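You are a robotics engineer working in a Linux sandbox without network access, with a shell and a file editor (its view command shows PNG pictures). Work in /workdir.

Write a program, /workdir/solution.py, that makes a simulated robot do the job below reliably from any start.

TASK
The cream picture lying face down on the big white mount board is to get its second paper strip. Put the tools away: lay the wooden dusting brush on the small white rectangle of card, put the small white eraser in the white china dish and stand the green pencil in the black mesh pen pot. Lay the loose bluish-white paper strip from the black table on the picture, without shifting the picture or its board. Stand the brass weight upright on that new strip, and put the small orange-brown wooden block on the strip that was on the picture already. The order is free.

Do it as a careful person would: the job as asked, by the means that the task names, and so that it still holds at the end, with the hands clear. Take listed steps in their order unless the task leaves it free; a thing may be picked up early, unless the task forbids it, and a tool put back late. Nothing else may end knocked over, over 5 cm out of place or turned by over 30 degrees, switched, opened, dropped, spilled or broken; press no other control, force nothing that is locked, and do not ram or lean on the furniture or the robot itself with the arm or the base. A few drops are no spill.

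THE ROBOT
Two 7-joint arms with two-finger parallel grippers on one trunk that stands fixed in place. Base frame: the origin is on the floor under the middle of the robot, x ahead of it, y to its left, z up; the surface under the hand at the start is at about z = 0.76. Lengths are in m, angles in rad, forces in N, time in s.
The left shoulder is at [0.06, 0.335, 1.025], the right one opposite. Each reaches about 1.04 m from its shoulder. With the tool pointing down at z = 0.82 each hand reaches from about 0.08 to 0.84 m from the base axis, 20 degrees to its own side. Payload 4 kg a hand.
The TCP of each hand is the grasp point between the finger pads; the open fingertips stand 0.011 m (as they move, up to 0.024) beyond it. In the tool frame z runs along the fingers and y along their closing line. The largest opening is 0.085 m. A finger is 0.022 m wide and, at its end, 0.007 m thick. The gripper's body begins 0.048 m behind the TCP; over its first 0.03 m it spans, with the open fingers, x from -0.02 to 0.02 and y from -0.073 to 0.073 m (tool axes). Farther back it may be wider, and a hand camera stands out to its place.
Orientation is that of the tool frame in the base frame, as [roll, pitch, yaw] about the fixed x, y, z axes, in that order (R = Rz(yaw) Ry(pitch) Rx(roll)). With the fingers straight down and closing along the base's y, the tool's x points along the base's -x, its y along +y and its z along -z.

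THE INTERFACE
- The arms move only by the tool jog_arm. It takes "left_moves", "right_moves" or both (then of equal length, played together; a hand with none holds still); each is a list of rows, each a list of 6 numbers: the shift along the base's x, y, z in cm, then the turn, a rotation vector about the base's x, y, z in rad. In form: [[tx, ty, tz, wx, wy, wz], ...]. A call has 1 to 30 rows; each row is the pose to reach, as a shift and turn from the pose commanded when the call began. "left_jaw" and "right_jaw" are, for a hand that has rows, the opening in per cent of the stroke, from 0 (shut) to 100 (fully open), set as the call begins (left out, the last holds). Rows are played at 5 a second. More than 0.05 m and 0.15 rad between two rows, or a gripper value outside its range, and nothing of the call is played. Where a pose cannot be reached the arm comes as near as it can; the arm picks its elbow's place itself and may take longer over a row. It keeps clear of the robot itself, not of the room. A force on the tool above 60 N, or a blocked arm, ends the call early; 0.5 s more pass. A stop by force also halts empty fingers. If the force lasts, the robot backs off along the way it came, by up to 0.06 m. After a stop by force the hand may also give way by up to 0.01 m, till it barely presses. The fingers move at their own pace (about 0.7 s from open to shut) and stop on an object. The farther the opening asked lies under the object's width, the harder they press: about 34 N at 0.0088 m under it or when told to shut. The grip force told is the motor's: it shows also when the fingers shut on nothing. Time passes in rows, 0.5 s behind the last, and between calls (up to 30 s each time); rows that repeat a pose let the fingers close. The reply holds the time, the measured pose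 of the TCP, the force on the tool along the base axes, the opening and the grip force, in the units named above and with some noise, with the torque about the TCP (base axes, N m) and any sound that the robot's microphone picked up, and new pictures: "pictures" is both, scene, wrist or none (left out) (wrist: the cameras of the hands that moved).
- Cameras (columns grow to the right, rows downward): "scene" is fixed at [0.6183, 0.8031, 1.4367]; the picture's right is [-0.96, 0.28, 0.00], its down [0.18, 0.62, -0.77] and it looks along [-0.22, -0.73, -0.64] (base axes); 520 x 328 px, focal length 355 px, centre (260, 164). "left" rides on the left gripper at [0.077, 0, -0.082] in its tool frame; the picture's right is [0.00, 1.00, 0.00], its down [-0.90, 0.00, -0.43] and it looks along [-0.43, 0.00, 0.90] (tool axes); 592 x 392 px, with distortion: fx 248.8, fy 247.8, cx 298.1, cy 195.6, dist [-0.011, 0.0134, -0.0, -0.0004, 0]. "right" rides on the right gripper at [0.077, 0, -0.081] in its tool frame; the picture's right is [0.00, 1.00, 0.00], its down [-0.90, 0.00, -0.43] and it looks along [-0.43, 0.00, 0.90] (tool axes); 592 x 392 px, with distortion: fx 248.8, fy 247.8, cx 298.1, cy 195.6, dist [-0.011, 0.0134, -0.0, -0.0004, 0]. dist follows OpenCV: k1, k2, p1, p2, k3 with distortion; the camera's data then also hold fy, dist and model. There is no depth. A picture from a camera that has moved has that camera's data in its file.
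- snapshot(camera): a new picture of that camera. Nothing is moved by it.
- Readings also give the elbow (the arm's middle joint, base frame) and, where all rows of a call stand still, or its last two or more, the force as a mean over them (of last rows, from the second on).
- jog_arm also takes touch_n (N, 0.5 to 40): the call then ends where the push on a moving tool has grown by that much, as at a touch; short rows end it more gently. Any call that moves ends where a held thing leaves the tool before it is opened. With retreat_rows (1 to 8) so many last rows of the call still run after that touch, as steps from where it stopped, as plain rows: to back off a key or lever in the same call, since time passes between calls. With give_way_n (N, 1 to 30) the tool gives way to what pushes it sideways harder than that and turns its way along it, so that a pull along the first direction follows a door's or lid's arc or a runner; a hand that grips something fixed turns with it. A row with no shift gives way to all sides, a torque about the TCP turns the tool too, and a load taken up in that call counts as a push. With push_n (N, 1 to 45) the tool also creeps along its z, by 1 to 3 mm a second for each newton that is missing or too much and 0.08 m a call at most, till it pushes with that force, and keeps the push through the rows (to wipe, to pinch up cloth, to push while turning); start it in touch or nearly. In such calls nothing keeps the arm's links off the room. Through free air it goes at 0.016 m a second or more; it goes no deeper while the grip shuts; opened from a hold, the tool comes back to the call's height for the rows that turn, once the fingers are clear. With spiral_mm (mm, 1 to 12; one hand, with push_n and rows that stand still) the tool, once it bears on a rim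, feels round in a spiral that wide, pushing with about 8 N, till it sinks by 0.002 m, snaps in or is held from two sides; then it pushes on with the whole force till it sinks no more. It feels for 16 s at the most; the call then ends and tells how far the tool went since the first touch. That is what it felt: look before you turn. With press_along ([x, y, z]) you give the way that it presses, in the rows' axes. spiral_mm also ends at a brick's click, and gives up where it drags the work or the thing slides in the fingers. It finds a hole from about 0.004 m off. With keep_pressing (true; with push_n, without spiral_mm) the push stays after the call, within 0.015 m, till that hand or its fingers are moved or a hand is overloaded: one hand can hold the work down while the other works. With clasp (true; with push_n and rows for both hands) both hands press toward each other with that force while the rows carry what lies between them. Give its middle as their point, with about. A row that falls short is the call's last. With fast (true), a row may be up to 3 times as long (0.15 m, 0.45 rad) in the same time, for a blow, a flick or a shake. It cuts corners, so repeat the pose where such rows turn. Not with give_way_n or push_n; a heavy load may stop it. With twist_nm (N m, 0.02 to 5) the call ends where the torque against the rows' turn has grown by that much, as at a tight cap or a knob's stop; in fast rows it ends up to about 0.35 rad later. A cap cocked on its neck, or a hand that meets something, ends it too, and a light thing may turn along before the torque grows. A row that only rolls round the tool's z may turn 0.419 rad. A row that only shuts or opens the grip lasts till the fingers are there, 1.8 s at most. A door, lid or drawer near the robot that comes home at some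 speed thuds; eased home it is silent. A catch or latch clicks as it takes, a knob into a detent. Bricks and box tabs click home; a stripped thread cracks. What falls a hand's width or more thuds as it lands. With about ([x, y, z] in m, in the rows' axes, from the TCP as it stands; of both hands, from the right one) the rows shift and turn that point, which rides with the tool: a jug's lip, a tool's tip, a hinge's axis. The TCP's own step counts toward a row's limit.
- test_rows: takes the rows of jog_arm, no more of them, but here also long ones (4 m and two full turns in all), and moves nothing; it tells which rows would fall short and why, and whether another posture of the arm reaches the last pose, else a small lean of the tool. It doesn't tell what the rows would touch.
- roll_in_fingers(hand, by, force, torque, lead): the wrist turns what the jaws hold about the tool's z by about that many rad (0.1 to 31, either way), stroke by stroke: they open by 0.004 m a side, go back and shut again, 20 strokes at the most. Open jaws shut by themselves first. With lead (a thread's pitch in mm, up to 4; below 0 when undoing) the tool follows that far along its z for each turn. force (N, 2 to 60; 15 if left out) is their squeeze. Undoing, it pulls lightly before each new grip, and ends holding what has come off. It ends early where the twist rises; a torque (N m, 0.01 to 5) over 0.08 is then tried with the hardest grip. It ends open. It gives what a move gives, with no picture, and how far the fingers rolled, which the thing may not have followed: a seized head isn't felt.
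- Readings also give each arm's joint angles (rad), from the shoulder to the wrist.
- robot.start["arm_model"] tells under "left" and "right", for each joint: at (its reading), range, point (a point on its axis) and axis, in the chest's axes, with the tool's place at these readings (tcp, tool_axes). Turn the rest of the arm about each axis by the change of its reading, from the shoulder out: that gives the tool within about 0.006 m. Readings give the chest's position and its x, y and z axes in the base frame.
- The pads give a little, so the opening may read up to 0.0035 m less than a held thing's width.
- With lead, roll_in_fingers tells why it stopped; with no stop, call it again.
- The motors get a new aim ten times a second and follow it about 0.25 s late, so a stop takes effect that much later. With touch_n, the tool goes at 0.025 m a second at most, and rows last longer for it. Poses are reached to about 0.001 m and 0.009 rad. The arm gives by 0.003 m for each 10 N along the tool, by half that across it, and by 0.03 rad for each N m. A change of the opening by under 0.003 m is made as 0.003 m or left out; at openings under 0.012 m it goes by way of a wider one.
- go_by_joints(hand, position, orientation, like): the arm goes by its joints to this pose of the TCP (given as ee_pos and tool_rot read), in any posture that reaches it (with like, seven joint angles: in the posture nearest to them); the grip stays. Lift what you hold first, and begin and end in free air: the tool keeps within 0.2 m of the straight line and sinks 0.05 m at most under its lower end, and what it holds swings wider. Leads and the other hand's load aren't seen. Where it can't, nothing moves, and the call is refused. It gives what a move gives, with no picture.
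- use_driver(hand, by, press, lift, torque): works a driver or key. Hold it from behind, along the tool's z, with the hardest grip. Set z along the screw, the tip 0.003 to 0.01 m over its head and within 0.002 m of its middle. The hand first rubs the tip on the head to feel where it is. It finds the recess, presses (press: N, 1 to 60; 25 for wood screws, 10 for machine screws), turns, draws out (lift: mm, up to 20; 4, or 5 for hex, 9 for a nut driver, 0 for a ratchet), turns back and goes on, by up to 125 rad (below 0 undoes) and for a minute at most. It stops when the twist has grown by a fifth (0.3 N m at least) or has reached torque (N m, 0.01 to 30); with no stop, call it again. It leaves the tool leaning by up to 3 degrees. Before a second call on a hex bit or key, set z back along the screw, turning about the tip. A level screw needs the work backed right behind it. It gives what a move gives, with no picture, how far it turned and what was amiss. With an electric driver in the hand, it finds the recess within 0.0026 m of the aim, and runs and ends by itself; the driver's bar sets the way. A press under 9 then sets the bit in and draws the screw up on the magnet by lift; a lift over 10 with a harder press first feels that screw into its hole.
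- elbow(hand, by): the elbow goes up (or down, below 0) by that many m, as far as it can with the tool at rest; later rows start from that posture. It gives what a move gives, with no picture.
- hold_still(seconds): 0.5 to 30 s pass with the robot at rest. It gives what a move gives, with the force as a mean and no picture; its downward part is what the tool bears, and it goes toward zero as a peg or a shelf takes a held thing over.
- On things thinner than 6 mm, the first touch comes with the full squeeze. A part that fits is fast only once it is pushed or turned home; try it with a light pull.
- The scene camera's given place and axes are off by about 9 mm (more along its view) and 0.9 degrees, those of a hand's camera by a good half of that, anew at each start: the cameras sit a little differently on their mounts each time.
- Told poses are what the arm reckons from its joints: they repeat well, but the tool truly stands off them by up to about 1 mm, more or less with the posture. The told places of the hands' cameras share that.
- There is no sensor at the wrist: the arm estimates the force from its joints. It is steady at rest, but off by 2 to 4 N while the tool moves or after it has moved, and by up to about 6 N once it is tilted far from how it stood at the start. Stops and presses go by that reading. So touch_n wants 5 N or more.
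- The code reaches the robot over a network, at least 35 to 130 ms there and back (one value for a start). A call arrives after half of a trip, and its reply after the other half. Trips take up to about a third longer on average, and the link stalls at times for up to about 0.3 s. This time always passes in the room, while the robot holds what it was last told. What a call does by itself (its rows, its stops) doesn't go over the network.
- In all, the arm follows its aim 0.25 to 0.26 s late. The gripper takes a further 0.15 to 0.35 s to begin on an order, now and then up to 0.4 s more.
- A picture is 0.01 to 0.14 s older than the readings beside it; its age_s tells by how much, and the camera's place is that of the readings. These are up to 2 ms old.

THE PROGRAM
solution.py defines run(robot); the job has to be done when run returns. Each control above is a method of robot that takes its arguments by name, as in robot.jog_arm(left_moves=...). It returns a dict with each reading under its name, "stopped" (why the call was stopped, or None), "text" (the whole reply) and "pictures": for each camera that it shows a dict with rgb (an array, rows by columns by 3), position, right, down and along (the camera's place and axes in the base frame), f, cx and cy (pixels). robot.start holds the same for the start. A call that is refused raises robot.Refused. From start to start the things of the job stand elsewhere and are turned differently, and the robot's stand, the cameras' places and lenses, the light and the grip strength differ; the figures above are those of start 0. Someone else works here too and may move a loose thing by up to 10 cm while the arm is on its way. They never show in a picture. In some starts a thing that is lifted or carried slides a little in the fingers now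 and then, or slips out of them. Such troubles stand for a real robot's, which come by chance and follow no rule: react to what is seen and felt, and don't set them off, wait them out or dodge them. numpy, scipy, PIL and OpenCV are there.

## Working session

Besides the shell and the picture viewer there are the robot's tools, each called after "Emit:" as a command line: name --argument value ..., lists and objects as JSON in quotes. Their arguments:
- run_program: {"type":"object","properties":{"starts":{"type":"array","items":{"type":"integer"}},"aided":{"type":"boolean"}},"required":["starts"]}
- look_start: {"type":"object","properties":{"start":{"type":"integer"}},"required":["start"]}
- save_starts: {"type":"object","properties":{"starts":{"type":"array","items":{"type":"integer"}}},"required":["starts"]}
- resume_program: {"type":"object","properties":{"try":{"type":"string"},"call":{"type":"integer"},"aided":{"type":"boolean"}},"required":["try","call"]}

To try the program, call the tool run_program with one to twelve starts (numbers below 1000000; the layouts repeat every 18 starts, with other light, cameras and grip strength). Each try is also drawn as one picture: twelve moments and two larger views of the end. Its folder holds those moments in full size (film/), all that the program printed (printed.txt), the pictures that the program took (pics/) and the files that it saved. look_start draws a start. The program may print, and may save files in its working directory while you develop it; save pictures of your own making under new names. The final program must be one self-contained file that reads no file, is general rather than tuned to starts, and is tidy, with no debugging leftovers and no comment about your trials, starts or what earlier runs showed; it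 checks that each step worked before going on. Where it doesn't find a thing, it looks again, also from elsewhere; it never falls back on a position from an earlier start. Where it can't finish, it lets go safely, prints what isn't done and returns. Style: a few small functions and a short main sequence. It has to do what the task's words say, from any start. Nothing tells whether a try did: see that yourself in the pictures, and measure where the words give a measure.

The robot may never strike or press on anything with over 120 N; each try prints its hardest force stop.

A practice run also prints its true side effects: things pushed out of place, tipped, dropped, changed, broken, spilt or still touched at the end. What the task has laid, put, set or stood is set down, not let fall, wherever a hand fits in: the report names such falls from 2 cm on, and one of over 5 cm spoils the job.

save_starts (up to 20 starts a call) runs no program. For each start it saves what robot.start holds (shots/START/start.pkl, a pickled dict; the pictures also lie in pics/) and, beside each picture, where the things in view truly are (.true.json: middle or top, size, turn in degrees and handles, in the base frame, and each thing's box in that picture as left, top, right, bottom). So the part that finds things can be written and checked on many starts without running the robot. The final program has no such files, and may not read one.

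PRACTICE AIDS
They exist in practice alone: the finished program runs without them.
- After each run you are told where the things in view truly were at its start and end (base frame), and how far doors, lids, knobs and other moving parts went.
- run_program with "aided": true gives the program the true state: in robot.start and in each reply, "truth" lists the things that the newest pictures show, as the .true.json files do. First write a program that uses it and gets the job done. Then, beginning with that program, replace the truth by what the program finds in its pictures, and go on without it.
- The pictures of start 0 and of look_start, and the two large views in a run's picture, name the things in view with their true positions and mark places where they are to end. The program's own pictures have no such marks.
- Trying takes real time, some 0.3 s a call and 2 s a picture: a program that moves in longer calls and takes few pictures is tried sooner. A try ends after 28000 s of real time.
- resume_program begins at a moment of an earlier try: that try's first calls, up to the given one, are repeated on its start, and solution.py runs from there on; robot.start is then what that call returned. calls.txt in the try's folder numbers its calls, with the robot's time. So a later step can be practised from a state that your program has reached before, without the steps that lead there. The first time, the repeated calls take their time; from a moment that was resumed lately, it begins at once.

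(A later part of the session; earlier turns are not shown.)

Emit:
run_program --starts '[12,13,15,16]' --aided true

```text
start 12: the program ran to its end; ended at 404 s after 217 calls; force stops 0; side effects: none; picture: runs/016_start12/film.png
truly, at the start (base frame, m): flat dusting brush middle [0.308, 0.32, 0.765], turned 0.0 degrees; mount board offcut middle [0.655, 0.326, 0.761], turned 99.0 degrees; eraser middle [0.345, 0.238, 0.767], turned -109.0 degrees; white china dish middle [0.443, -0.252, 0.781], turned 3.0 degrees; green pencil middle [0.688, 0.452, 0.764], turned -159.0 degrees; pen pot middle [0.78, 0.081, 0.809], turned 88.0 degrees; paper strip middle [0.33, -0.13, 0.76], its own corners [[0.302, 0.018, 0.76], [0.312, -0.279, 0.76], [0.358, -0.278, 0.761], [0.348, 0.019, 0.761]], 100% lying open; watercolour picture middle [0.375, 0.271, 0.761], its own corners [[0.287, 0.409, 0.762], [0.298, 0.126, 0.762], [0.462, 0.132, 0.762], [0.451, 0.415, 0.762]], 100% lying open; brass paper weight middle [0.412, 0.046, 0.782], turned -167.0 degrees; pine offcut middle [0.616, 0.186, 0.767], turned 87.0 degrees; picture's paper strip middle [0.432, 0.281, 0.762], its own corners [[0.403, 0.428, 0.763], [0.415, 0.131, 0.763], [0.461, 0.133, 0.762], [0.449, 0.43, 0.762]], 100% lying open; white mount board middle [0.376, 0.268, 0.761], turned -88.0 degrees; third length of tape middle [0.414, 0.592, 0.775], its own corners [[0.399, 0.601, 0.761], [0.43, 0.59, 0.761], [0.431, 0.591, 0.79], [0.4, 0.6, 0.79]], 18% lying open; second length of tape middle [0.442, 0.604, 0.775], its own corners [[0.431, 0.59, 0.761], [0.445, 0.623, 0.761], [0.445, 0.619, 0.79], [0.432, 0.591, 0.79]], 19% lying open; opened tape roll middle [0.421, 0.614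, 0.775], turned -90.0 degrees; aluminium ruler middle [0.572, 0.533, 0.764], turned -88.0 degrees
truly, at the end (base frame, m): flat dusting brush middle [0.656, 0.324, 0.766], turned 9.0 degrees; mount board offcut middle [0.655, 0.326, 0.761], turned 99.0 degrees; eraser middle [0.439, -0.253, 0.771], turned -180.0 degrees; white china dish middle [0.443, -0.252, 0.781], turned 3.0 degrees; green pencil middle [0.784, 0.066, 0.836], turned -75.0 degrees; pen pot middle [0.78, 0.081, 0.809], turned 88.0 degrees; paper strip middle [0.361, 0.274, 0.761], its own corners [[0.331, 0.421, 0.762], [0.346, 0.124, 0.762], [0.392, 0.127, 0.762], [0.377, 0.423, 0.763]], 100% lying open; watercolour picture middle [0.375, 0.271, 0.761], its own corners [[0.287, 0.409, 0.762], [0.298, 0.126, 0.762], [0.462, 0.132, 0.762], [0.451, 0.415, 0.762]], 100% lying open; brass paper weight middle [0.361, 0.275, 0.783], turned -105.0 degrees; pine offcut middle [0.433, 0.281, 0.768], turned 93.0 degrees; picture's paper strip middle [0.432, 0.281, 0.762], its own corners [[0.402, 0.428, 0.763], [0.415, 0.131, 0.763], [0.462, 0.133, 0.762], [0.449, 0.43, 0.762]], 100% lying open; opened tape roll middle [0.421, 0.614, 0.775], turned -90.0 degrees; second length of tape middle [0.442, 0.604, 0.775], its own corners [[0.431, 0.59, 0.761], [0.445, 0.623, 0.761], [0.445, 0.619, 0.79], [0.432, 0.591, 0.79]], 19% lying open; bone folder middle [0.325, -0.65, 0.763], turned 78.0 degrees; aluminium ruler middle [0.572, 0.533, 0.764], turned -88.0 degrees; brown backing board middle [0.6, -0.655, 0.761], turned 1.0 degrees
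truly, parts that move: near turn button turns from 0 (shut) to 90 (open) degrees: 0 at the start, 0 to 0 on the way, 0 at the end; right turn button turns from 0 (shut) to 90 (open) degrees: 0 at the start, 0 to 0 on the way, 0 at the end; left turn button turns from 0 (shut) to 90 (open) degrees: 0 at the start, 0 to 0 on the way, 0 at the end; far turn button turns from 0 (shut) to 90 (open) degrees: 0 at the start, 0 to 0 on the way, 0 at the end
110 Trying again to put the eraser in the dish: the eraser did not get to the dish.
404 All done.

start 13: the program ran to its end; ended at 307 s after 161 calls; force stops 0; side effects: none; picture: runs/016_start13/film.png
truly, at the start (base frame, m): flat dusting brush middle [0.308, 0.32, 0.765], turned 0.0 degrees; mount board offcut middle [0.642, 0.267, 0.761], turned 100.0 degrees; eraser middle [0.37, 0.195, 0.767], turned 98.0 degrees; white china dish middle [0.278, -0.365, 0.781], turned 5.0 degrees; green pencil middle [0.768, 0.415, 0.764], turned -147.0 degrees; pen pot middle [0.768, 0.121, 0.809], turned -60.0 degrees; paper strip middle [0.33, -0.13, 0.76], its own corners [[0.302, 0.018, 0.76], [0.312, -0.279, 0.76], [0.358, -0.278, 0.761], [0.348, 0.019, 0.761]], 100% lying open; watercolour picture middle [0.375, 0.27, 0.761], its own corners [[0.287, 0.409, 0.762], [0.298, 0.126, 0.762], [0.462, 0.132, 0.762], [0.451, 0.415, 0.762]], 100% lying open; brass paper weight middle [0.476, -0.042, 0.782], turned 104.0 degrees; pine offcut middle [0.501, 0.028, 0.767], turned 1.0 degrees; picture's paper strip middle [0.432, 0.28, 0.762], its own corners [[0.403, 0.428, 0.763], [0.415, 0.131, 0.763], [0.462, 0.133, 0.762], [0.449, 0.43, 0.762]], 100% lying open; white mount board middle [0.376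, 0.268, 0.761], turned -88.0 degrees; near turn button middle [0.541, -0.233, 0.792], turned to 0.0 degrees (shut 0.0, open 90.0); left turn button middle [0.653, -0.031, 0.792], turned to 0.0 degrees (shut 0.0, open 90.0)
truly, at the end (base frame, m): flat dusting brush middle [0.642, 0.267, 0.766], turned 11.0 degrees; mount board offcut middle [0.642, 0.267, 0.761], turned 100.0 degrees; eraser middle [0.283, -0.368, 0.771], turned -15.0 degrees; white china dish middle [0.278, -0.365, 0.781], turned 5.0 degrees; green pencil middle [0.769, 0.105, 0.835], turned -88.0 degrees; pen pot middle [0.768, 0.121, 0.809], turned -60.0 degrees; paper strip middle [0.361, 0.275, 0.761], its own corners [[0.33, 0.422, 0.762], [0.345, 0.125, 0.762], [0.391, 0.128, 0.763], [0.377, 0.424, 0.763]], 100% lying open; watercolour picture middle [0.375, 0.27, 0.761], its own corners [[0.287, 0.409, 0.762], [0.298, 0.126, 0.762], [0.462, 0.132, 0.762], [0.451, 0.415, 0.762]], 100% lying open; brass paper weight middle [0.363, 0.275, 0.783], turned 91.0 degrees; pine offcut middle [0.432, 0.281, 0.768], turned 92.0 degrees; picture's paper strip middle [0.432, 0.28, 0.762], its own corners [[0.403, 0.428, 0.763], [0.415, 0.131, 0.763], [0.461, 0.133, 0.762], [0.449, 0.43, 0.762]], 100% lying open; opened tape roll middle [0.421, 0.614, 0.775], turned -90.0 degrees; second length of tape middle [0.442, 0.604, 0.775], its own corners [[0.431, 0.59, 0.761], [0.445, 0.623, 0.761], [0.446, 0.619, 0.79], [0.432, 0.591, 0.79]], 19% lying open; bone folder middle [0.325, -0.65, 0.763], turned 78.0 degrees; aluminium ruler middle [0.572, 0.533, 0.764], turned -88.0 degrees; brown backing board middle [0.6, -0.655, 0.761], turned 1.0 degrees
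truly, parts that move: near turn button turns from 0 (shut) to 90 (open) degrees: 0 at the start, 0 to 0 on the way, 0 at the end; left turn button turns from 0 (shut) to 90 (open) degrees: 0 at the start, 0 to 0 on the way, 0 at the end; right turn button turns from 0 (shut) to 90 (open) degrees: 0 at the start, 0 to 0 on the way, 0 at the end; far turn button turns from 0 (shut) to 90 (open) degrees: 0 at the start, 0 to 0 on the way, 0 at the end
74 Trying again to lay the brush on the card: the brush did not get to the card.
306 All done.

start 15: the program ran to its end; ended at 366 s after 199 calls; force stops 0; side effects: none; picture: runs/016_start15/film.png
truly, at the start (base frame, m): flat dusting brush middle [0.358, 0.32, 0.765], turned 0.0 degrees; mount board offcut middle [0.816, 0.329, 0.761], turned -74.0 degrees; eraser middle [0.425, 0.256, 0.767], turned 179.0 degrees; white china dish middle [0.48, -0.198, 0.781], turned 172.0 degrees; green pencil middle [0.728, 0.45, 0.764], turned 5.0 degrees; pen pot middle [0.835, 0.094, 0.809], turned 150.0 degrees; paper strip middle [0.38, -0.13, 0.76], its own corners [[0.352, 0.018, 0.76], [0.362, -0.279, 0.76], [0.408, -0.278, 0.761], [0.398, 0.019, 0.761]], 100% lying open; watercolour picture middle [0.425, 0.27, 0.761], its own corners [[0.337, 0.409, 0.762], [0.348, 0.126, 0.762], [0.512, 0.132, 0.762], [0.501, 0.415, 0.762]], 100% lying open; brass paper weight middle [0.586, 0.063, 0.782], turned 124.0 degrees; pine offcut middle [0.745, 0.176, 0.767], turned 75.0 degrees; picture's paper strip middle [0.482, 0.28, 0.762], its own corners [[0.453, 0.428, 0.763], [0.465, 0.131, 0.763], [0.512, 0.133, 0.762], [0.499, 0.43, 0.762]], 100% lying open; white mount board middle [0.426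, 0.268, 0.761], turned -88.0 degrees; near turn button middle [0.591, -0.233, 0.792], turned to 0.0 degrees (shut 0.0, open 90.0); left turn button middle [0.703, -0.031, 0.792], turned to 0.0 degrees (shut 0.0, open 90.0)
truly, at the end (base frame, m): flat dusting brush middle [0.816, 0.329, 0.766], turned 15.0 degrees; mount board offcut middle [0.816, 0.329, 0.761], turned -74.0 degrees; eraser middle [0.481, -0.198, 0.771], turned 135.0 degrees; white china dish middle [0.48, -0.198, 0.781], turned 172.0 degrees; green pencil middle [0.848, 0.085, 0.836], turned -49.0 degrees; pen pot middle [0.835, 0.094, 0.809], turned 150.0 degrees; paper strip middle [0.417, 0.266, 0.762], its own corners [[0.388, 0.413, 0.762], [0.4, 0.117, 0.763], [0.447, 0.119, 0.763], [0.435, 0.415, 0.762]], 100% lying open; watercolour picture middle [0.431, 0.271, 0.761], its own corners [[0.344, 0.409, 0.762], [0.354, 0.126, 0.762], [0.518, 0.132, 0.762], [0.508, 0.415, 0.762]], 100% lying open; brass paper weight middle [0.423, 0.262, 0.783], turned 148.0 degrees; pine offcut middle [0.482, 0.283, 0.768], turned 92.0 degrees; picture's paper strip middle [0.488, 0.28, 0.762], its own corners [[0.459, 0.428, 0.763], [0.471, 0.131, 0.762], [0.518, 0.133, 0.762], [0.506, 0.43, 0.762]], 100% lying open; bone folder middle [0.375, -0.65, 0.763], turned 78.0 degrees; aluminium ruler middle [0.622, 0.533, 0.764], turned -88.0 degrees; brown backing board middle [0.65, -0.655, 0.761], turned 1.0 degrees; white mount board middle [0.426, 0.268, 0.761], turned -88.0 degrees
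truly, parts that move: near turn button turns from 0 (shut) to 90 (open) degrees: 0 at the start, 0 to 0 on the way, 0 at the end; left turn button turns from 0 (shut) to 90 (open) degrees: 0 at the start, 0 to 0 on the way, 0 at the end; right turn button turns from 0 (shut) to 90 (open) degrees: 0 at the start, 0 to 0 on the way, 0 at the end; far turn button turns from 0 (shut) to 90 (open) degrees: 0 at the start, 0 to 0 on the way, 0 at the end
101 Trying again to put the eraser in the dish: the eraser did not get to the dish.
234 Trying again to stand the weight on the second strip: the weight did not get to the second strip.
257 Trying again to stand the weight on the second strip: the weight did not get to the second strip.
283 Trying again to stand the pencil in the pot: the pencil did not get to the pen pot.
366 All done.

start 16: the program ran to its end; ended at 427 s after 223 calls; force stops 0; side effects: none; picture: runs/016_start16/film.png
truly, at the start (base frame, m): flat dusting brush middle [0.408, 0.27, 0.765], turned 0.0 degrees; mount board offcut middle [0.892, 0.322, 0.761], turned 52.0 degrees; eraser middle [0.432, 0.107, 0.767], turned -3.0 degrees; white china dish middle [0.478, -0.421, 0.781], turned 134.0 degrees; green pencil middle [0.806, 0.2, 0.764], turned -166.0 degrees; pen pot middle [0.841, 0.081, 0.809], turned 53.0 degrees; paper strip middle [0.43, -0.18, 0.76], its own corners [[0.402, -0.032, 0.76], [0.412, -0.329, 0.76], [0.458, -0.328, 0.761], [0.448, -0.031, 0.761]], 100% lying open; watercolour picture middle [0.475, 0.22, 0.761], its own corners [[0.387, 0.359, 0.762], [0.398, 0.076, 0.763], [0.562, 0.082, 0.762], [0.551, 0.365, 0.762]], 100% lying open; brass paper weight middle [0.737, 0.113, 0.782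], turned -69.0 degrees; pine offcut middle [0.674, 0.311, 0.767], turned -130.0 degrees; picture's paper strip middle [0.532, 0.23, 0.762], its own corners [[0.503, 0.378, 0.763], [0.515, 0.081, 0.763], [0.562, 0.083, 0.762], [0.549, 0.38, 0.762]], 100% lying open; white mount board middle [0.476, 0.218, 0.761], turned -88.0 degrees; third length of tape middle [0.514, 0.542, 0.775], its own corners [[0.5, 0.551, 0.761], [0.53, 0.54, 0.761], [0.531, 0.541, 0.79], [0.5, 0.55, 0.79]], 18% lying open; second length of tape middle [0.542, 0.554, 0.775], its own corners [[0.531, 0.54, 0.761], [0.545, 0.573, 0.761], [0.546, 0.569, 0.79], [0.532, 0.541, 0.79]], 19% lying open; opened tape roll middle [0.521, 0.564, 0.775], turned -90.0 degrees; fourth length of tape middle [0.499, 0.568, 0.775], its own corners [[0.506, 0.584, 0.761], [0.499, 0.552, 0.761], [0.5, 0.551, 0.79], [0.507, 0.584, 0.79]], 19% lying open
truly, at the end (base frame, m): flat dusting brush middle [0.893, 0.322, 0.766], turned -37.0 degrees; mount board offcut middle [0.892, 0.322, 0.761], turned 52.0 degrees; eraser middle [0.482, -0.422, 0.771], turned -15.0 degrees; white china dish middle [0.478, -0.421, 0.781], turned 134.0 degrees; green pencil middle [0.855, 0.072, 0.836], turned -44.0 degrees; pen pot middle [0.841, 0.081, 0.809], turned 53.0 degrees; paper strip middle [0.464, 0.216, 0.765], its own corners [[0.431, 0.351, 0.762], [0.452, 0.068, 0.762], [0.498, 0.072, 0.762], [0.478, 0.354, 0.762]], 100% lying open; watercolour picture middle [0.476, 0.205, 0.761], its own corners [[0.388, 0.343, 0.762], [0.4, 0.061, 0.762], [0.564, 0.068, 0.762], [0.552, 0.35, 0.762]], 100% lying open; brass paper weight middle [0.464, 0.215, 0.783], turned 144.0 degrees; pine offcut middle [0.533, 0.216, 0.768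], turned 93.0 degrees; picture's paper strip middle [0.534, 0.216, 0.762], its own corners [[0.503, 0.363, 0.763], [0.517, 0.066, 0.762], [0.564, 0.069, 0.762], [0.55, 0.365, 0.762]], 100% lying open; opened tape roll middle [0.521, 0.564, 0.775], turned -90.0 degrees; second length of tape middle [0.542, 0.554, 0.775], its own corners [[0.531, 0.54, 0.761], [0.545, 0.573, 0.761], [0.546, 0.569, 0.79], [0.532, 0.541, 0.79]], 19% lying open; bone folder middle [0.425, -0.7, 0.763], turned 78.0 degrees; aluminium ruler middle [0.672, 0.483, 0.764], turned -88.0 degrees; brown backing board middle [0.7, -0.705, 0.761], turned 1.0 degrees
truly, parts that move: near turn button turns from 0 (shut) to 90 (open) degrees: 0 at the start, 0 to 0 on the way, 0 at the end; left turn button turns from 0 (shut) to 90 (open) degrees: 0 at the start, 0 to 0 on the way, 0 at the end; far turn button turns from 0 (shut) to 90 (open) degrees: 0 at the start, 0 to 0 on the way, 0 at the end
80 Trying again to lay the brush on the card: the brush did not get to the card.
171 Trying again to put the block on the first strip: the block did not get to the first strip.
347 Trying again to stand the pencil in the pot: the pencil did not get to the pen pot.
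427 All done.
```

```bash
cd /workdir && ls runs | tail -8 && grep -nE "truth (water|paper)|INJECT|PLAN|END|Setback|setback" runs/016_start15/log.txt | cut -c1-220 | head -80
```

```text
015_start12
015_start13
015_start14
015_start15
016_start12
016_start13
016_start15
016_start16
22:  44.2 #16 PLAN brush left cost 0.47 Hold(along=-0.035, width=0.02, tips=0.002, cost=0.0) pitch 0.00 tilt 0.00
45:  83.2 #33 PLAN eraser left cost 0.68 Hold(along=0, width=0.017, tips=0.0035, cost=0.0) pitch 0.00 tilt 0.00
55:  95.8 #41 INJECT drop eraser 0.15
72: 116.1 #53 PLAN eraser left cost 0.74 Hold(along=0, width=0.017, tips=0.0035, cost=0.0) pitch 0.00 tilt 0.00
97: 148.6 #72 PLAN block left cost 0.81 Hold(along=0, width=0.02, tips=0.004, cost=0.0) pitch -0.13 tilt 0.00
114: 172.8 #85    truth watercolour picture [0.425, 0.27, 0.761] -> [0.432, 0.271, 0.761] yaw None None tilt None 0.764
133: 197.4 #100    truth paper strip [0.38, -0.13, 0.76] -> [0.382, -0.12, 0.764] yaw None None tilt None 0.787
135: 198.9 #101    truth paper strip [0.382, -0.12, 0.764] -> [0.379, -0.115, 0.77] yaw None None tilt None 0.802
137: 205.5 #102    truth paper strip [0.379, -0.115, 0.77] -> [0.412, 0.235, 0.773] yaw None None tilt None 0.808
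139: 206.8 #103    truth paper strip [0.412, 0.235, 0.773] -> [0.419, 0.283, 0.772] yaw None None tilt None 0.809
141: 208.3 #104    truth paper strip [0.419, 0.283, 0.772] -> [0.418, 0.28, 0.768] yaw None None tilt None 0.796
143: 209.6 #105    truth paper strip [0.418, 0.28, 0.768] -> [0.418, 0.266, 0.762] yaw None None tilt None 0.766
149: 214.1 #109 PLAN weight left cost 0.73 Hold(along=0, width=0.05, tips=0.004, cost=0.0) pitch 0.00 tilt 0.00
159: 228.5 #117 INJECT drop weight 0.7
174: 241.0 #127 PLAN weight left cost 0.77 Hold(along=0, width=0.05, tips=0.004, cost=0.0) pitch 0.00 tilt 0.00
195: 263.0 #143 PLAN pencil left cost 0.69 Hold(along=-0.055, width=0.0075, tips=-0.0018, cost=0.0) pitch 0.00 tilt 0.00
205: 277.9 #151 INJECT drop pencil 0.7
220: 292.2 #161 PLAN pencil left cost 1.10 Hold(along=0.05, width=0.0075, tips=-0.0018, cost=0.0) pitch 0.26 tilt 0.08
272: 366.1 #199 END picture 7 board 0 old 7
```

```bash
cd /workdir && grep -nE "truth (water|paper)|INJECT|PLAN|END|Setback|setback" runs/016_start16/log.txt | cut -c1-220 | head -80
```

```text
22:  45.7 #16 PLAN brush left cost 1.30 Hold(along=-0.035, width=0.02, tips=0.002, cost=0.0) pitch 0.13 tilt 0.00
33:  74.8 #24 INJECT drop brush 0.85
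47:  87.2 #34 PLAN brush left cost 0.87 Hold(along=-0.035, width=0.02, tips=0.002, cost=0.0) pitch 0.39 tilt 0.00
70: 113.3 #51 PLAN eraser right cost 0.57 Hold(along=0, width=0.017, tips=0.0035, cost=0.0) pitch 0.00 tilt 0.00
95: 148.3 #70 PLAN block left cost 0.32 Hold(along=0, width=0.02, tips=0.004, cost=0.0) pitch 0.00 tilt 0.00
106: 165.7 #79 INJECT drop block 0.8
120: 177.6 #89 PLAN block left cost 0.35 Hold(along=0, width=0.02, tips=0.004, cost=0.0) pitch 0.00 tilt 0.00
152: 219.8 #115    truth paper strip [0.43, -0.18, 0.76] -> [0.431, -0.169, 0.765] yaw None None tilt None 0.789
154: 221.5 #116    truth paper strip [0.431, -0.169, 0.765] -> [0.429, -0.166, 0.77] yaw None None tilt None 0.804
156: 223.1 #117    truth paper strip [0.429, -0.166, 0.77] -> [0.43, -0.107, 0.77] yaw None None tilt None 0.806
157: 223.1 #117 INJECT drop strip 0.15
159: 224.5 #118    truth paper strip [0.43, -0.107, 0.77] -> [0.429, -0.119, 0.761] yaw None None tilt None 0.768
189: 277.7 #142    truth paper strip [0.429, -0.119, 0.761] -> [0.43, -0.109, 0.765] yaw None None tilt None 0.791
190: 277.7 #142    truth watercolour picture [0.475, 0.22, 0.761] -> [0.476, 0.206, 0.761] yaw None None tilt None 0.762
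195: 279.3 #143    truth paper strip [0.43, -0.109, 0.765] -> [0.428, -0.107, 0.767] yaw None None tilt None 0.795
197: 285.7 #144    truth paper strip [0.428, -0.107, 0.767] -> [0.463, 0.217, 0.768] yaw None None tilt None 0.782
199: 287.2 #145    truth paper strip [0.463, 0.217, 0.768] -> [0.463, 0.218, 0.763] yaw None None tilt None 0.774
201: 288.4 #146    truth paper strip [0.463, 0.218, 0.763] -> [0.464, 0.208, 0.767] yaw None None tilt None 0.791
203: 290.0 #147    truth paper strip [0.464, 0.208, 0.767] -> [0.464, 0.216, 0.765] yaw None None tilt None 0.786
208: 293.0 #150 PLAN weight left cost 0.89 Hold(along=0, width=0.05, tips=0.004, cost=0.0) pitch -0.13 tilt 0.00
231: 327.0 #167 PLAN pencil left cost 0.66 Hold(along=0.05, width=0.0075, tips=-0.0018, cost=0.0) pitch 0.00 tilt 0.00
241: 341.5 #175 INJECT drop pencil 0.3
256: 355.4 #185 PLAN pencil left cost 2.16 Hold(along=0.05, width=0.0075, tips=-0.0018, cost=0.0) pitch -0.65 tilt 0.00
307: 427.1 #223 END picture 16 board 16 old 15
```

```bash
cd /workdir && cat src/a_motion.py src/d_jobs.py
```

```text
"""Tidy the framing table, lay the second paper strip on the picture and weigh both strips down."""
from contextlib import suppress
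from dataclasses import dataclass
from functools import cache
from itertools import chain, product
from typing import Callable, NamedTuple

import cv2
import numpy as np
from scipy import ndimage
from scipy.optimize import least_squares, minimize
from scipy.spatial.transform import Rotation

TABLE_Z = 0.76
STROKE = 0.085
UP = np.array([0.0, 0.0, 1.0])
FINGERS_DOWN = np.diag([1.0, -1.0, -1.0])


class Setback(Exception):
    """A step did not work out; it may be tried again after a new look."""


# ---------------------------------------------------------------- geometry

def turn(vector):
    return Rotation.from_rotvec(vector).as_matrix()


def wrap(angle, period=2 * np.pi):
    return (angle + period / 2) % period - period / 2


def heading(yaw):
    return np.array([np.cos(yaw), np.sin(yaw), 0.0])


def bearing(vector):
    return np.arctan2(vector[1], vector[0])


def attitude(yaw, pitch=0.0):
    """Tool axes with the camera's side towards yaw and the fingers leaning that way by pitch."""
    return turn(UP * yaw) @ turn([0, -pitch, 0]) @ FINGERS_DOWN


class Pose(NamedTuple):
    pos: np.ndarray
    rot: np.ndarray

    def __matmul__(self, inner):
        return Pose(self.place(inner.pos), self.rot @ inner.rot)

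    def place(self, points):
        return self.pos + points @ self.rot.T

    def raised(self, height):
        return Pose(self.pos + UP * height, self.rot)


def finger_reach(opening):
    """How far the fingertips stand beyond the TCP; they swing on 57 mm links."""
    return np.sqrt(0.057 ** 2 - ((opening - 0.0125) / 2) ** 2) - 0.0326


def hand_boxes(opening):
    """The hand as boxes (low corner, high corner) in tool axes; the first six are the fingers."""
    tip, half = finger_reach(opening), opening / 2
    boxes = []
    for width, thick, back, front in ((0.011, 0.008, 0.02, 0), (0.012, 0.014, 0.038, 0.02), (0.02, 0.032, 0.06, 0.038)):
        boxes += [[(-width, half, tip - back), (width, half + thick, tip - front)],
                  [(-width, -half - thick, tip - back), (width, -half, tip - front)]]
    return np.array(boxes + [[(-0.02, -0.075, -0.095), (0.02, 0.075, -0.044)],
                             [(-0.047, -0.047, -0.35), (0.047, 0.047, -0.07)],
                             [(0.04, -0.028, -0.13), (0.11, 0.028, -0.062)],
                             [(-0.085, -0.048, -0.2), (-0.04, 0.048, -0.11)]])


def lattice(box):
    """Points that fill a box, at most 2 cm apart."""
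    return np.array(list(product(*(np.linspace(a, b, int((b - a) / 0.02) + 2) for a, b in zip(*box)))))


@cache
def hand_points(opening):
    return np.concatenate([lattice(box) for box in hand_boxes(opening)])


# ---------------------------------------------------------------- moving

class Arm:
    """One arm: its readings, its reach and its moves to absolute poses."""

    def __init__(self, robot, name):
        self.robot, self.name = robot, name
        model = robot.start["arm_model"][name]
        joints = np.array(model["point"])
        self.shoulder = joints[1] + robot.start["chest position"]
        self.upper, self.fore = np.linalg.norm(joints[[3, 5]] - joints[[1, 3]], axis=1)
        self.hand = np.linalg.norm(model["tcp"] - joints[5])
        self.sense = np.sign(model["axis"][0][2])
        self.side = np.sign(self.shoulder[1])
        self.mount = np.zeros(6)
        self.load = []
        self.read(robot.start)

    def read(self, reply):
        self.pos = np.array(reply[self.name + "_ee_pos"])
        self.rot = Rotation.from_euler("xyz", reply[self.name + "_tool_rot"]).as_matrix()
        self.pose = Pose(self.pos, self.rot)
        self.opening = reply[self.name + "_gripper_width"]
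        self.joints = reply[self.name + "_joint angles"]
        self.stopped = reply["stopped"]

    def split(self, pos, rot):
        """An attitude as its lean from the vertical and its twist from the arm's own direction."""
        axis = np.cross(-UP, rot[:, 2])
        lean = axis / max(np.linalg.norm(axis), 1e-9) * np.arccos(np.clip(-rot[2, 2], -1, 1))
        yaw = bearing((turn(-lean) @ rot)[:, 0])
        return lean, wrap(yaw - bearing(pos - self.hand * rot[:, 2] - self.shoulder))

    def join(self, state):
        """The pose within reach for a place, a lean and a twist."""
        pos, lean, twist = state[:3], turn(state[3:6]), state[6]
        rot = lean @ attitude(twist + bearing(pos + self.hand * lean[:, 2] - self.shoulder))
        return Pose(self.within_reach(pos, rot), rot)

    def within_reach(self, pos, rot):
        """The place nearest to pos at which the arm is neither stretched, folded up nor bent backwards."""
        span = pos - self.hand * rot[:, 2] - self.shoulder
        out, height = np.hypot(*span[:2]), span[2]
        folded, stretched = np.sqrt(np.maximum(np.square([0.26, self.upper + self.fore - 0.008]) - height ** 2, 0))
        upright = 0.12 * self.upper + np.sqrt(max(self.fore ** 2 - (0.993 * self.upper - height) ** 2, 0))
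        return pos + heading(bearing(span)) * (np.clip(out, max(folded, upright), stretched) - out)

    def posture(self, pos, rot):
        """Joint angles for a pose, with the elbow straight above the line from shoulder to wrist."""
        span = pos - self.hand * rot[:, 2] - self.shoulder
        cosine = (span @ span - self.upper ** 2 - self.fore ** 2) / (2 * self.upper * self.fore)
        elbow = np.arccos(np.clip(cosine, -1, 1))
        lift = np.arctan2(np.hypot(*span[:2]), span[2]) - np.angle(self.upper + self.fore * np.exp(1j * elbow))
        wrist = (turn(UP * bearing(span)) @ turn([0, lift + elbow, 0])).T @ rot @ turn(UP * np.pi)
        swivel = wrap(bearing(wrist[:, 2]), np.pi)
        wrist = turn(-UP * swivel) @ wrist
        bend, roll = np.arctan2(wrist[0, 2], wrist[2, 2]), np.arctan2(wrist[1, 0], wrist[1, 1])
        return np.array([-bearing(span), lift, 0, elbow, swivel, bend, roll]) * np.resize([-self.sense, 1], 7)

    def reaches(self, pos, rot):
        return (np.allclose(self.within_reach(pos, rot), pos) and abs(self.split(pos, rot)[1]) < 2.7
                and (np.abs(self.posture(pos, rot)[5:]) < [1.95, 2.8]).all())

    def path(self, waypoints, step):
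        """Poses from here through the waypoints; the wrist never twists across its end stop."""
        lean, twist = self.split(self.pos, self.rot)
        wrist_roll = self.sense * (self.joints[6] + self.joints[4] * np.cos(self.joints[5]))
        state = np.r_[self.pos, lean, wrist_roll + wrap(twist - wrist_roll)]
        poses = []
        for pos, rot in waypoints:
            goal = np.hstack([pos, *self.split(pos, rot)])
            fine = [self.join(between) for between in np.linspace(state, goal, 41)]
            cost = [max(np.linalg.norm(p - q) / step, Rotation.from_matrix(r @ s.T).magnitude() / 0.135)
                    for (p, r), (q, s) in zip(fine, fine[1:])]
            spent = np.r_[0, np.cumsum(np.add(cost, 1e-6))]
            marks = np.interp(np.linspace(0, spent[-1], int(spent[-1]) + 2)[1:], spent, np.linspace(0, 1, 41))
            poses += [self.join(state + (goal - state) * mark) for mark in marks]
            state = goal
        return poses

    def row(self, pos, rot):
        return np.r_[(pos - self.pos) * 100, Rotation.from_matrix(rot @ self.rot.T).as_rotvec()].tolist()

    def jog(self, rows, opening=None, **options):
        if opening is not None:
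            options[self.name + "_jaw"] = float(np.clip(opening / STROKE * 100, 0, 100))
        try:
            self.read(self.robot.jog_arm(**{self.name + "_moves": rows}, **options))
        except self.robot.Refused as refusal:
            raise Setback(f"a move was refused: {refusal}") from refusal

    def move(self, *waypoints, step=0.04, opening=None, **options):
        """Follow the waypoints; False if the move was stopped on the way."""
        poses = self.path(waypoints, step)
        while poses:
            rows = [self.row(*pose) for pose in poses[:30]]
            count = next((i for i, row in enumerate(rows) if np.linalg.norm(row[3:]) > 2.6), len(rows))
            self.jog(rows[:count], opening, **options)
            if self.stopped:
                return False
            poses, opening = poses[count:], None
        return True

    def grip(self, opening):
        self.jog([[0] * 6], opening)

    def swing(self, pos, rot):
        """Go by the joints into the usual posture for a pose, or else along a straight line."""
        try:
            self.read(self.robot.go_by_joints(hand=self.name, position=pos.tolist(), like=self.posture(pos, rot).tolist(),
                                              orientation=Rotation.from_matrix(rot).as_euler("xyz").tolist()))
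        except self.robot.Refused:
            self.move(Pose(pos, rot))
        if self.stopped:
            raise Setback(f"the {self.name} arm was stopped on its way")

    def holds(self, width):
        return abs(self.opening - width) < 0.005


# ---------------------------------------------------------------- taking and setting down

@dataclass
class Hold:
    """A place to take a thing: how far along it, how wide it is there, and the fingertips' height."""
    along: float
    width: float
    tips: float
    cost: float = 0.0

    @property
    def opening(self):
        return self.width + 0.02

    def grips(self, kind, tilt):
        """Costs and tool poses in the thing's frame: for taking it with a sideways tilt, and once it is held."""
        tilted = Pose(UP * abs(tilt) * 0.008, turn([tilt, 0, 0]))
        for yaw, pitch in product(np.arange(0, 6.28, np.pi if kind.period else np.pi / 8), np.arange(-6, 7) * 0.13):
            rot = attitude(yaw, pitch)
            tips = [self.along, 0, self.tips + 0.011 * abs(np.sin(pitch)) + 0.004 * np.cos(pitch)]
            grip = Pose(tips - rot[:, 2] * (finger_reach(self.width) - 0.004), rot)
            yield self.cost + abs(pitch) + pitch ** 2, tilted @ grip, grip


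@dataclass
class Job:
    """A thing, its home, how it shows there, and how far from the home's middle its ends may lie."""
    words: str
    do: Callable
    thing: Kind
    home: Kind
    placed: Kind
    slack: tuple
    holds: tuple = ()
    rests: Callable = None


class Plan(NamedTuple):
    cost: float
    arm: Arm = None
    pick: Pose = None
    grip: Pose = None
    hold: Hold = None
    rest: Pose = None


def strain(bench, arm, pose, opening, *ignored):
    """How awkward a pose is; infinite where it is out of reach or the hand would touch something."""
    if not (arm.reaches(*pose) and arm.reaches(*pose.raised(0.03))):
        return np.inf
    gap = bench.clearance(pose.place(hand_points(opening)), *ignored).min()
    wrist = pose.pos - arm.hand * pose.rot[:, 2]
    crossing = ramp(-arm.side * wrist[1], -0.3, 0.7)
    return 0.004 / gap + 0.06 * abs(arm.split(*pose)[1]) + crossing if gap > 0.002 else np.inf


def choose(bench, job, whim):
    """The easiest pairing of arm, grip and resting place; whim varies the choice where it keeps failing."""
    thing, home = bench.frame(job.thing), bench.frame(job.home)
    ignored = [job.thing, DISH] if job.home is DISH else [job.thing]
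    best = Plan(np.inf)
    for tilt in (0, 0.08, -0.08, 0.16, -0.16) if job.thing.period else (0,):
        plans = [Plan(cost + whim * np.random.rand() + strain(bench, arm, thing @ pick, hold.opening, job.thing),
                      arm, pick, grip, hold)
                 for arm, hold in product(bench.arms, job.holds) for cost, pick, grip in hold.grips(job.thing, tilt)]
        for plan in sorted(plans, key=lambda plan: plan.cost):
            for cost, rest in job.rests(plan.hold):
                if plan.cost + cost < best.cost:
                    cost += plan.cost + strain(bench, plan.arm, home @ rest @ plan.grip, plan.hold.opening, *ignored)
                    best = plan._replace(cost=cost, rest=rest) if cost < best.cost else best
        if best.arm:
            return best
    raise Setback(f"no hand can take the {job.thing.name} to the {job.home.name}")


def approach(bench, kind, plan, opening):
    """Bring the fingers just above a thing, looking from ever closer; gives the pose to take it at."""
    def sighted():
        moved = 0 if kind is NEW_STRIP else bench.locate(bench.view(plan.arm), kind)
        if moved is None or moved > 0.015:
            raise Setback(f"the {kind.name} is not where it was")
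        return bench.frame(kind) @ plan.pick

    bench.travel(plan.arm, bench.frame(kind) @ plan.pick)
    plan.arm.move(*map(sighted().raised, (0.11, 0.06)), step=0.025, opening=max(opening, 0.05))
    pose = sighted()
    plan.arm.move(pose.raised(0.05), opening=opening)
    return pose


def take(bench, kind, plan):
    arm = plan.arm
    pose = approach(bench, kind, plan, plan.hold.opening)
    arm.move(pose, step=0.005, touch_n=8)
    if np.linalg.norm(arm.pos - pose.pos) > 0.003:
        raise Setback(f"the fingers did not get down to the {kind.name}")
    arm.grip(0)
    if not arm.holds(plan.hold.width):
        arm.grip(plan.hold.opening)
        raise Setback(f"the fingers did not close on the {kind.name}")
    body = lattice(np.multiply([(-0.5, -0.5, 0), (0.5, 0.5, 1)], kind.size))
    arm.load = [(body - plan.grip.pos) @ plan.grip.rot]
    return pose


def carry(bench, kind, plan, goal):
    """Take the load to above the goal, no higher than what stands in the way demands; False if that fails."""
    arm = plan.arm
    points = np.concatenate([hand_points(plan.hold.width), *arm.load])

    def headroom(pose):
        for lift in np.arange(0, 0.25, 0.004):
            lifted = Pose(arm.within_reach(*pose.raised(lift)), pose.rot).place(points)
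            if lifted[:, 2].min() > TABLE_Z + 0.022 and bench.clearance(lifted, kind).min() > 0.01:
                break
        return lift

    way = [arm.pose] + arm.path([goal], 0.02)
    lifts = ndimage.maximum_filter1d([headroom(pose) for pose in way], 5)
    return arm.move(*map(Pose.raised, way, lifts), step=0.022) and arm.holds(plan.hold.width)


def lower(plan, goal):
    """Bring the load down until it all but rests, without pressing on what it comes to lie on; False if that fails."""
    arm = plan.arm
    if np.linalg.norm((arm.pos - goal.pos)[:2]) > 0.002:
        arm.move(goal.raised(arm.pos[2] - goal.pos[2]), step=0.015)
    if arm.move(goal.raised(0.012), step=0.005, touch_n=7):
        arm.move(goal.raised(0.0015), step=0.001, touch_n=5)
    return arm.holds(plan.hold.width) and np.linalg.norm(arm.pos - goal.pos) < 0.02


def stayed(bench, arm, kind):
    """Look whether the place that the hand is over has stayed put; the pot shows only to the other hand."""
    if kind is POT:
        arm = bench.other(arm)
        bench.swing(arm, bench.vantage(arm, bench.at[POT].pos, 0.45, (1.0, 1.1, 1.2)))
    return (bench.locate(bench.view(arm), kind) or 0) < 0.012


def deliver(bench, job, plan):
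    """Bring the load down at its home, following the home if that is moved."""
    def goal():
        return bench.frame(job.home) @ plan.rest @ plan.grip

    for _ in range(4):
        if not carry(bench, job.thing, plan, goal()):
            break
        if stayed(bench, plan.arm, job.home):
            if not lower(plan, goal()):
                break
            if job.home is not POT or stayed(bench, plan.arm, POT):
                return
    raise Setback(f"the {job.thing.name} did not get to the {job.home.name}")


def transfer(bench, job, whim):
    """Take a thing to its home; where that goes wrong, set it back before letting go."""
    plan = choose(bench, job, whim)
    arm, origin = plan.arm, take(bench, job.thing, plan)
    try:
        deliver(bench, job, plan)
        body = bench.frame(job.home) @ plan.rest
        bench.at[job.placed] = Sighting(body.pos * [1, 1, 0] + UP * TABLE_Z, bearing(body.rot[:, 0]))
    except Setback:
        if arm.holds(plan.hold.width) and carry(bench, job.thing, plan, origin):
            lower(plan, origin)
        bench.at[job.thing].pos = arm.pose.place(arm.load[0].mean(0)) * [1, 1, 0] + UP * TABLE_Z
        raise
    finally:
        arm.load = []
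        arm.grip(plan.hold.width + 0.014)
        arm.move(arm.pose.raised(0.03), step=0.012)


# ---------------------------------------------------------------- the paper strip

ARCH = 0.055


def draw(bench, kind, goal, whim):
    """Arch the strip's leading end between the fingers on the bare table, draw it to the goal and let it down."""
    strip = bench.at[kind]
    lead = np.copysign(STRIP.size[0] / 2 - 0.04, strip.offset(goal.pos)[0])
    if BOARD.outside(bench.at[BOARD], strip.at(lead)) < 0.015:
        raise Setback("the strip cannot be taken without shifting the picture")
    end = Pose(goal.pos, turn(UP * (strip.yaw + wrap(goal.yaw - strip.yaw, np.pi))))
    grips = [Pose(np.array([lead, 0, finger_reach(STROKE)]), attitude(side * np.pi / 2)) for side in (1, -1)]
    plan = min((Plan(whim * np.random.rand() + strain(bench, arm, bench.frame(kind) @ grip, STROKE)
                     + strain(bench, arm, end @ grip, STROKE), arm, grip)
                for arm, grip in product(bench.arms, grips)), key=lambda plan: plan.cost)
    if plan.cost == np.inf:
        raise Setback("no hand can draw the strip to its place")
    arm, start, end = plan.arm, approach(bench, kind, plan, STROKE), end @ plan.pick
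    if arm.move(start.raised(0.008), step=0.005, touch_n=8):
        arm.move(start.raised(-0.008), step=0.002, touch_n=5)
    if abs(arm.pos[2] - start.pos[2]) > 0.005:
        raise Setback("the fingers did not get down to the strip")
    arm.jog([[0] * 6] * 2, push_n=8)
    arm.jog([[0] * 6] * 6, ARCH, push_n=8)
    longer = finger_reach(ARCH) - finger_reach(STROKE)
    arm.move(start.raised(longer + 0.02), step=0.004)
    if arm.move(end.raised(longer + 0.022), step=0.012):
        arm.move(end.raised(longer + 0.009), step=0.004)
    arm.grip(STROKE)
    arm.move(arm.pose.raised(0.04), step=0.01)


def lay_strip(bench, job, whim):
    """Draw the strip to beside the first one; if it has been left half way, first draw it back to the table."""
    if NEW_STRIP in bench.at:
        draw(bench, NEW_STRIP, bench.at[STRIP], whim)
        del bench.at[NEW_STRIP]
        bench.find(STRIP)
    first = bench.at[OLD_STRIP]
    along, across, _ = first.offset(bench.at[BOARD].pos)
    goal = Sighting(first.at(along, np.copysign(0.072, across)), first.yaw)
    draw(bench, STRIP, goal, whim)
    bench.at[NEW_STRIP] = goal


# ---------------------------------------------------------------- the jobs

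def lengthwise(shifts, rolls=(0,)):
    """Costs and poses for lying along a flat thing near its middle; a rolled thing comes down on one edge."""
    return [(3 * (abs(shift) + abs(skew) + abs(roll)),
             Pose(np.array([shift, 0, 0.029 * abs(roll)]), turn(UP * (flip + skew)) @ turn([roll, 0, 0])))
            for shift, roll, skew, flip in product(shifts, rolls, (0, 0.12, -0.12), (0, np.pi))]


def any_way_round(hold):
    return [(0.0, Pose(np.zeros(3), turn(UP * yaw))) for yaw in np.arange(0, 6.28, np.pi / 12)]


def on_end(hold):
    """Poses for the pencil on the pot's floor, leaning away from the hand."""
    rot = turn([0, -np.copysign(np.pi / 2 - 0.35, hold.along), 0])
    foot = np.array([-np.copysign(PENCIL.size[0] / 2, hold.along), 0, PENCIL.size[2] / 2])
    standing = Pose([-np.copysign(0.015, hold.along), 0, 0.003] - rot @ foot, rot)
    return [(cost, pose @ standing) for cost, pose in any_way_round(hold)]


JOBS = [
    Job("lay the brush on the card", transfer, BRUSH, CARD, BRUSH, (0.085, 0.025),
        (Hold(-0.035, 0.02, 0.002), Hold(0.04, 0.054, 0.002, 0.5)), lambda hold: lengthwise([0], np.arange(-4, 5) * 0.1)),
    Job("put the eraser in the dish", transfer, ERASER, DISH, DISHED_ERASER, (0.06, 0.06),
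        (Hold(0, 0.017, 0.0035),), any_way_round),
    Job("put the block on the first strip", transfer, BLOCK, OLD_STRIP, BLOCK, (0.13, 0.014),
        (Hold(0, 0.02, 0.004), Hold(-0.02, 0.02, 0.004, 0.3), Hold(0.02, 0.02, 0.004, 0.3)),
        lambda hold: lengthwise([0, 0.05, -0.05])),
    Job("lay the second strip on the picture", lay_strip, STRIP, BOARD, NEW_STRIP, (0.215, 0.07)),
    Job("stand the weight on the second strip", transfer, WEIGHT, NEW_STRIP, WEIGHT, (0.11, 0.012),
        (Hold(0, 0.05, 0.004), Hold(0, 0.024, 0.024, 1.0)), any_way_round),
    Job("stand the pencil in the pot", transfer, PENCIL, POT, POTTED_PENCIL, (0.06, 0.06),
        (Hold(-0.055, 0.0075, -0.0018), Hold(0.05, 0.0075, -0.0018)), on_end),
]


def is_home(bench, job):
    """Whether both ends of the thing were last seen within its home."""
    if job.placed not in bench.at:
        return False
    half = (job.placed.size[0] - job.placed.size[1]) / 2
    ends = np.array([bench.at[job.placed].at(along) for along in (-half, half)])
    return (np.abs(bench.at[job.home].offset(ends)[:, :2]) < job.slack).all()


def shows_done(bench, job):
    bench.locate(bench.find(job.thing, job.placed), job.home)
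    return is_home(bench, job)


def see_through(bench, job):
    """Work at a job until a fresh look shows it done."""
    if is_home(bench, job) and shows_done(bench, job):
        return
    for whim in (0, 0, 0, 0.5, 0.5, 1, 1):
        try:
            job.do(bench, job, whim)
        except Setback as trouble:
            print(f"Trying again to {job.words}: {trouble}.")
            bench.find(job.home)
        if shows_done(bench, job):
            return
    raise Setback("it went wrong too often")


def work_round(bench):
    """Go through the jobs, leaving out those whose home is not ready; gives those that are not done."""
    undone = []
    for job in JOBS:
        try:
            if any(job.home is earlier.placed for earlier in undone):
                raise Setback(f"the {job.home.name} is not in its place")
            see_through(bench, job)
        except Setback as trouble:
            print(f"Could not {job.words}: {trouble}.")
            undone.append(job)
    return undone


def run(robot):
    bench, undone = Bench(robot), JOBS
    try:
        bench.survey()
        work_round(bench)
        undone = work_round(bench)
        for arm in bench.arms:
            bench.park(arm)
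    except Setback as trouble:
        print(f"Stopping: {trouble}.")
    print("Not done: " + "; ".join(job.words for job in undone) + "." if undone else "All done.")
```

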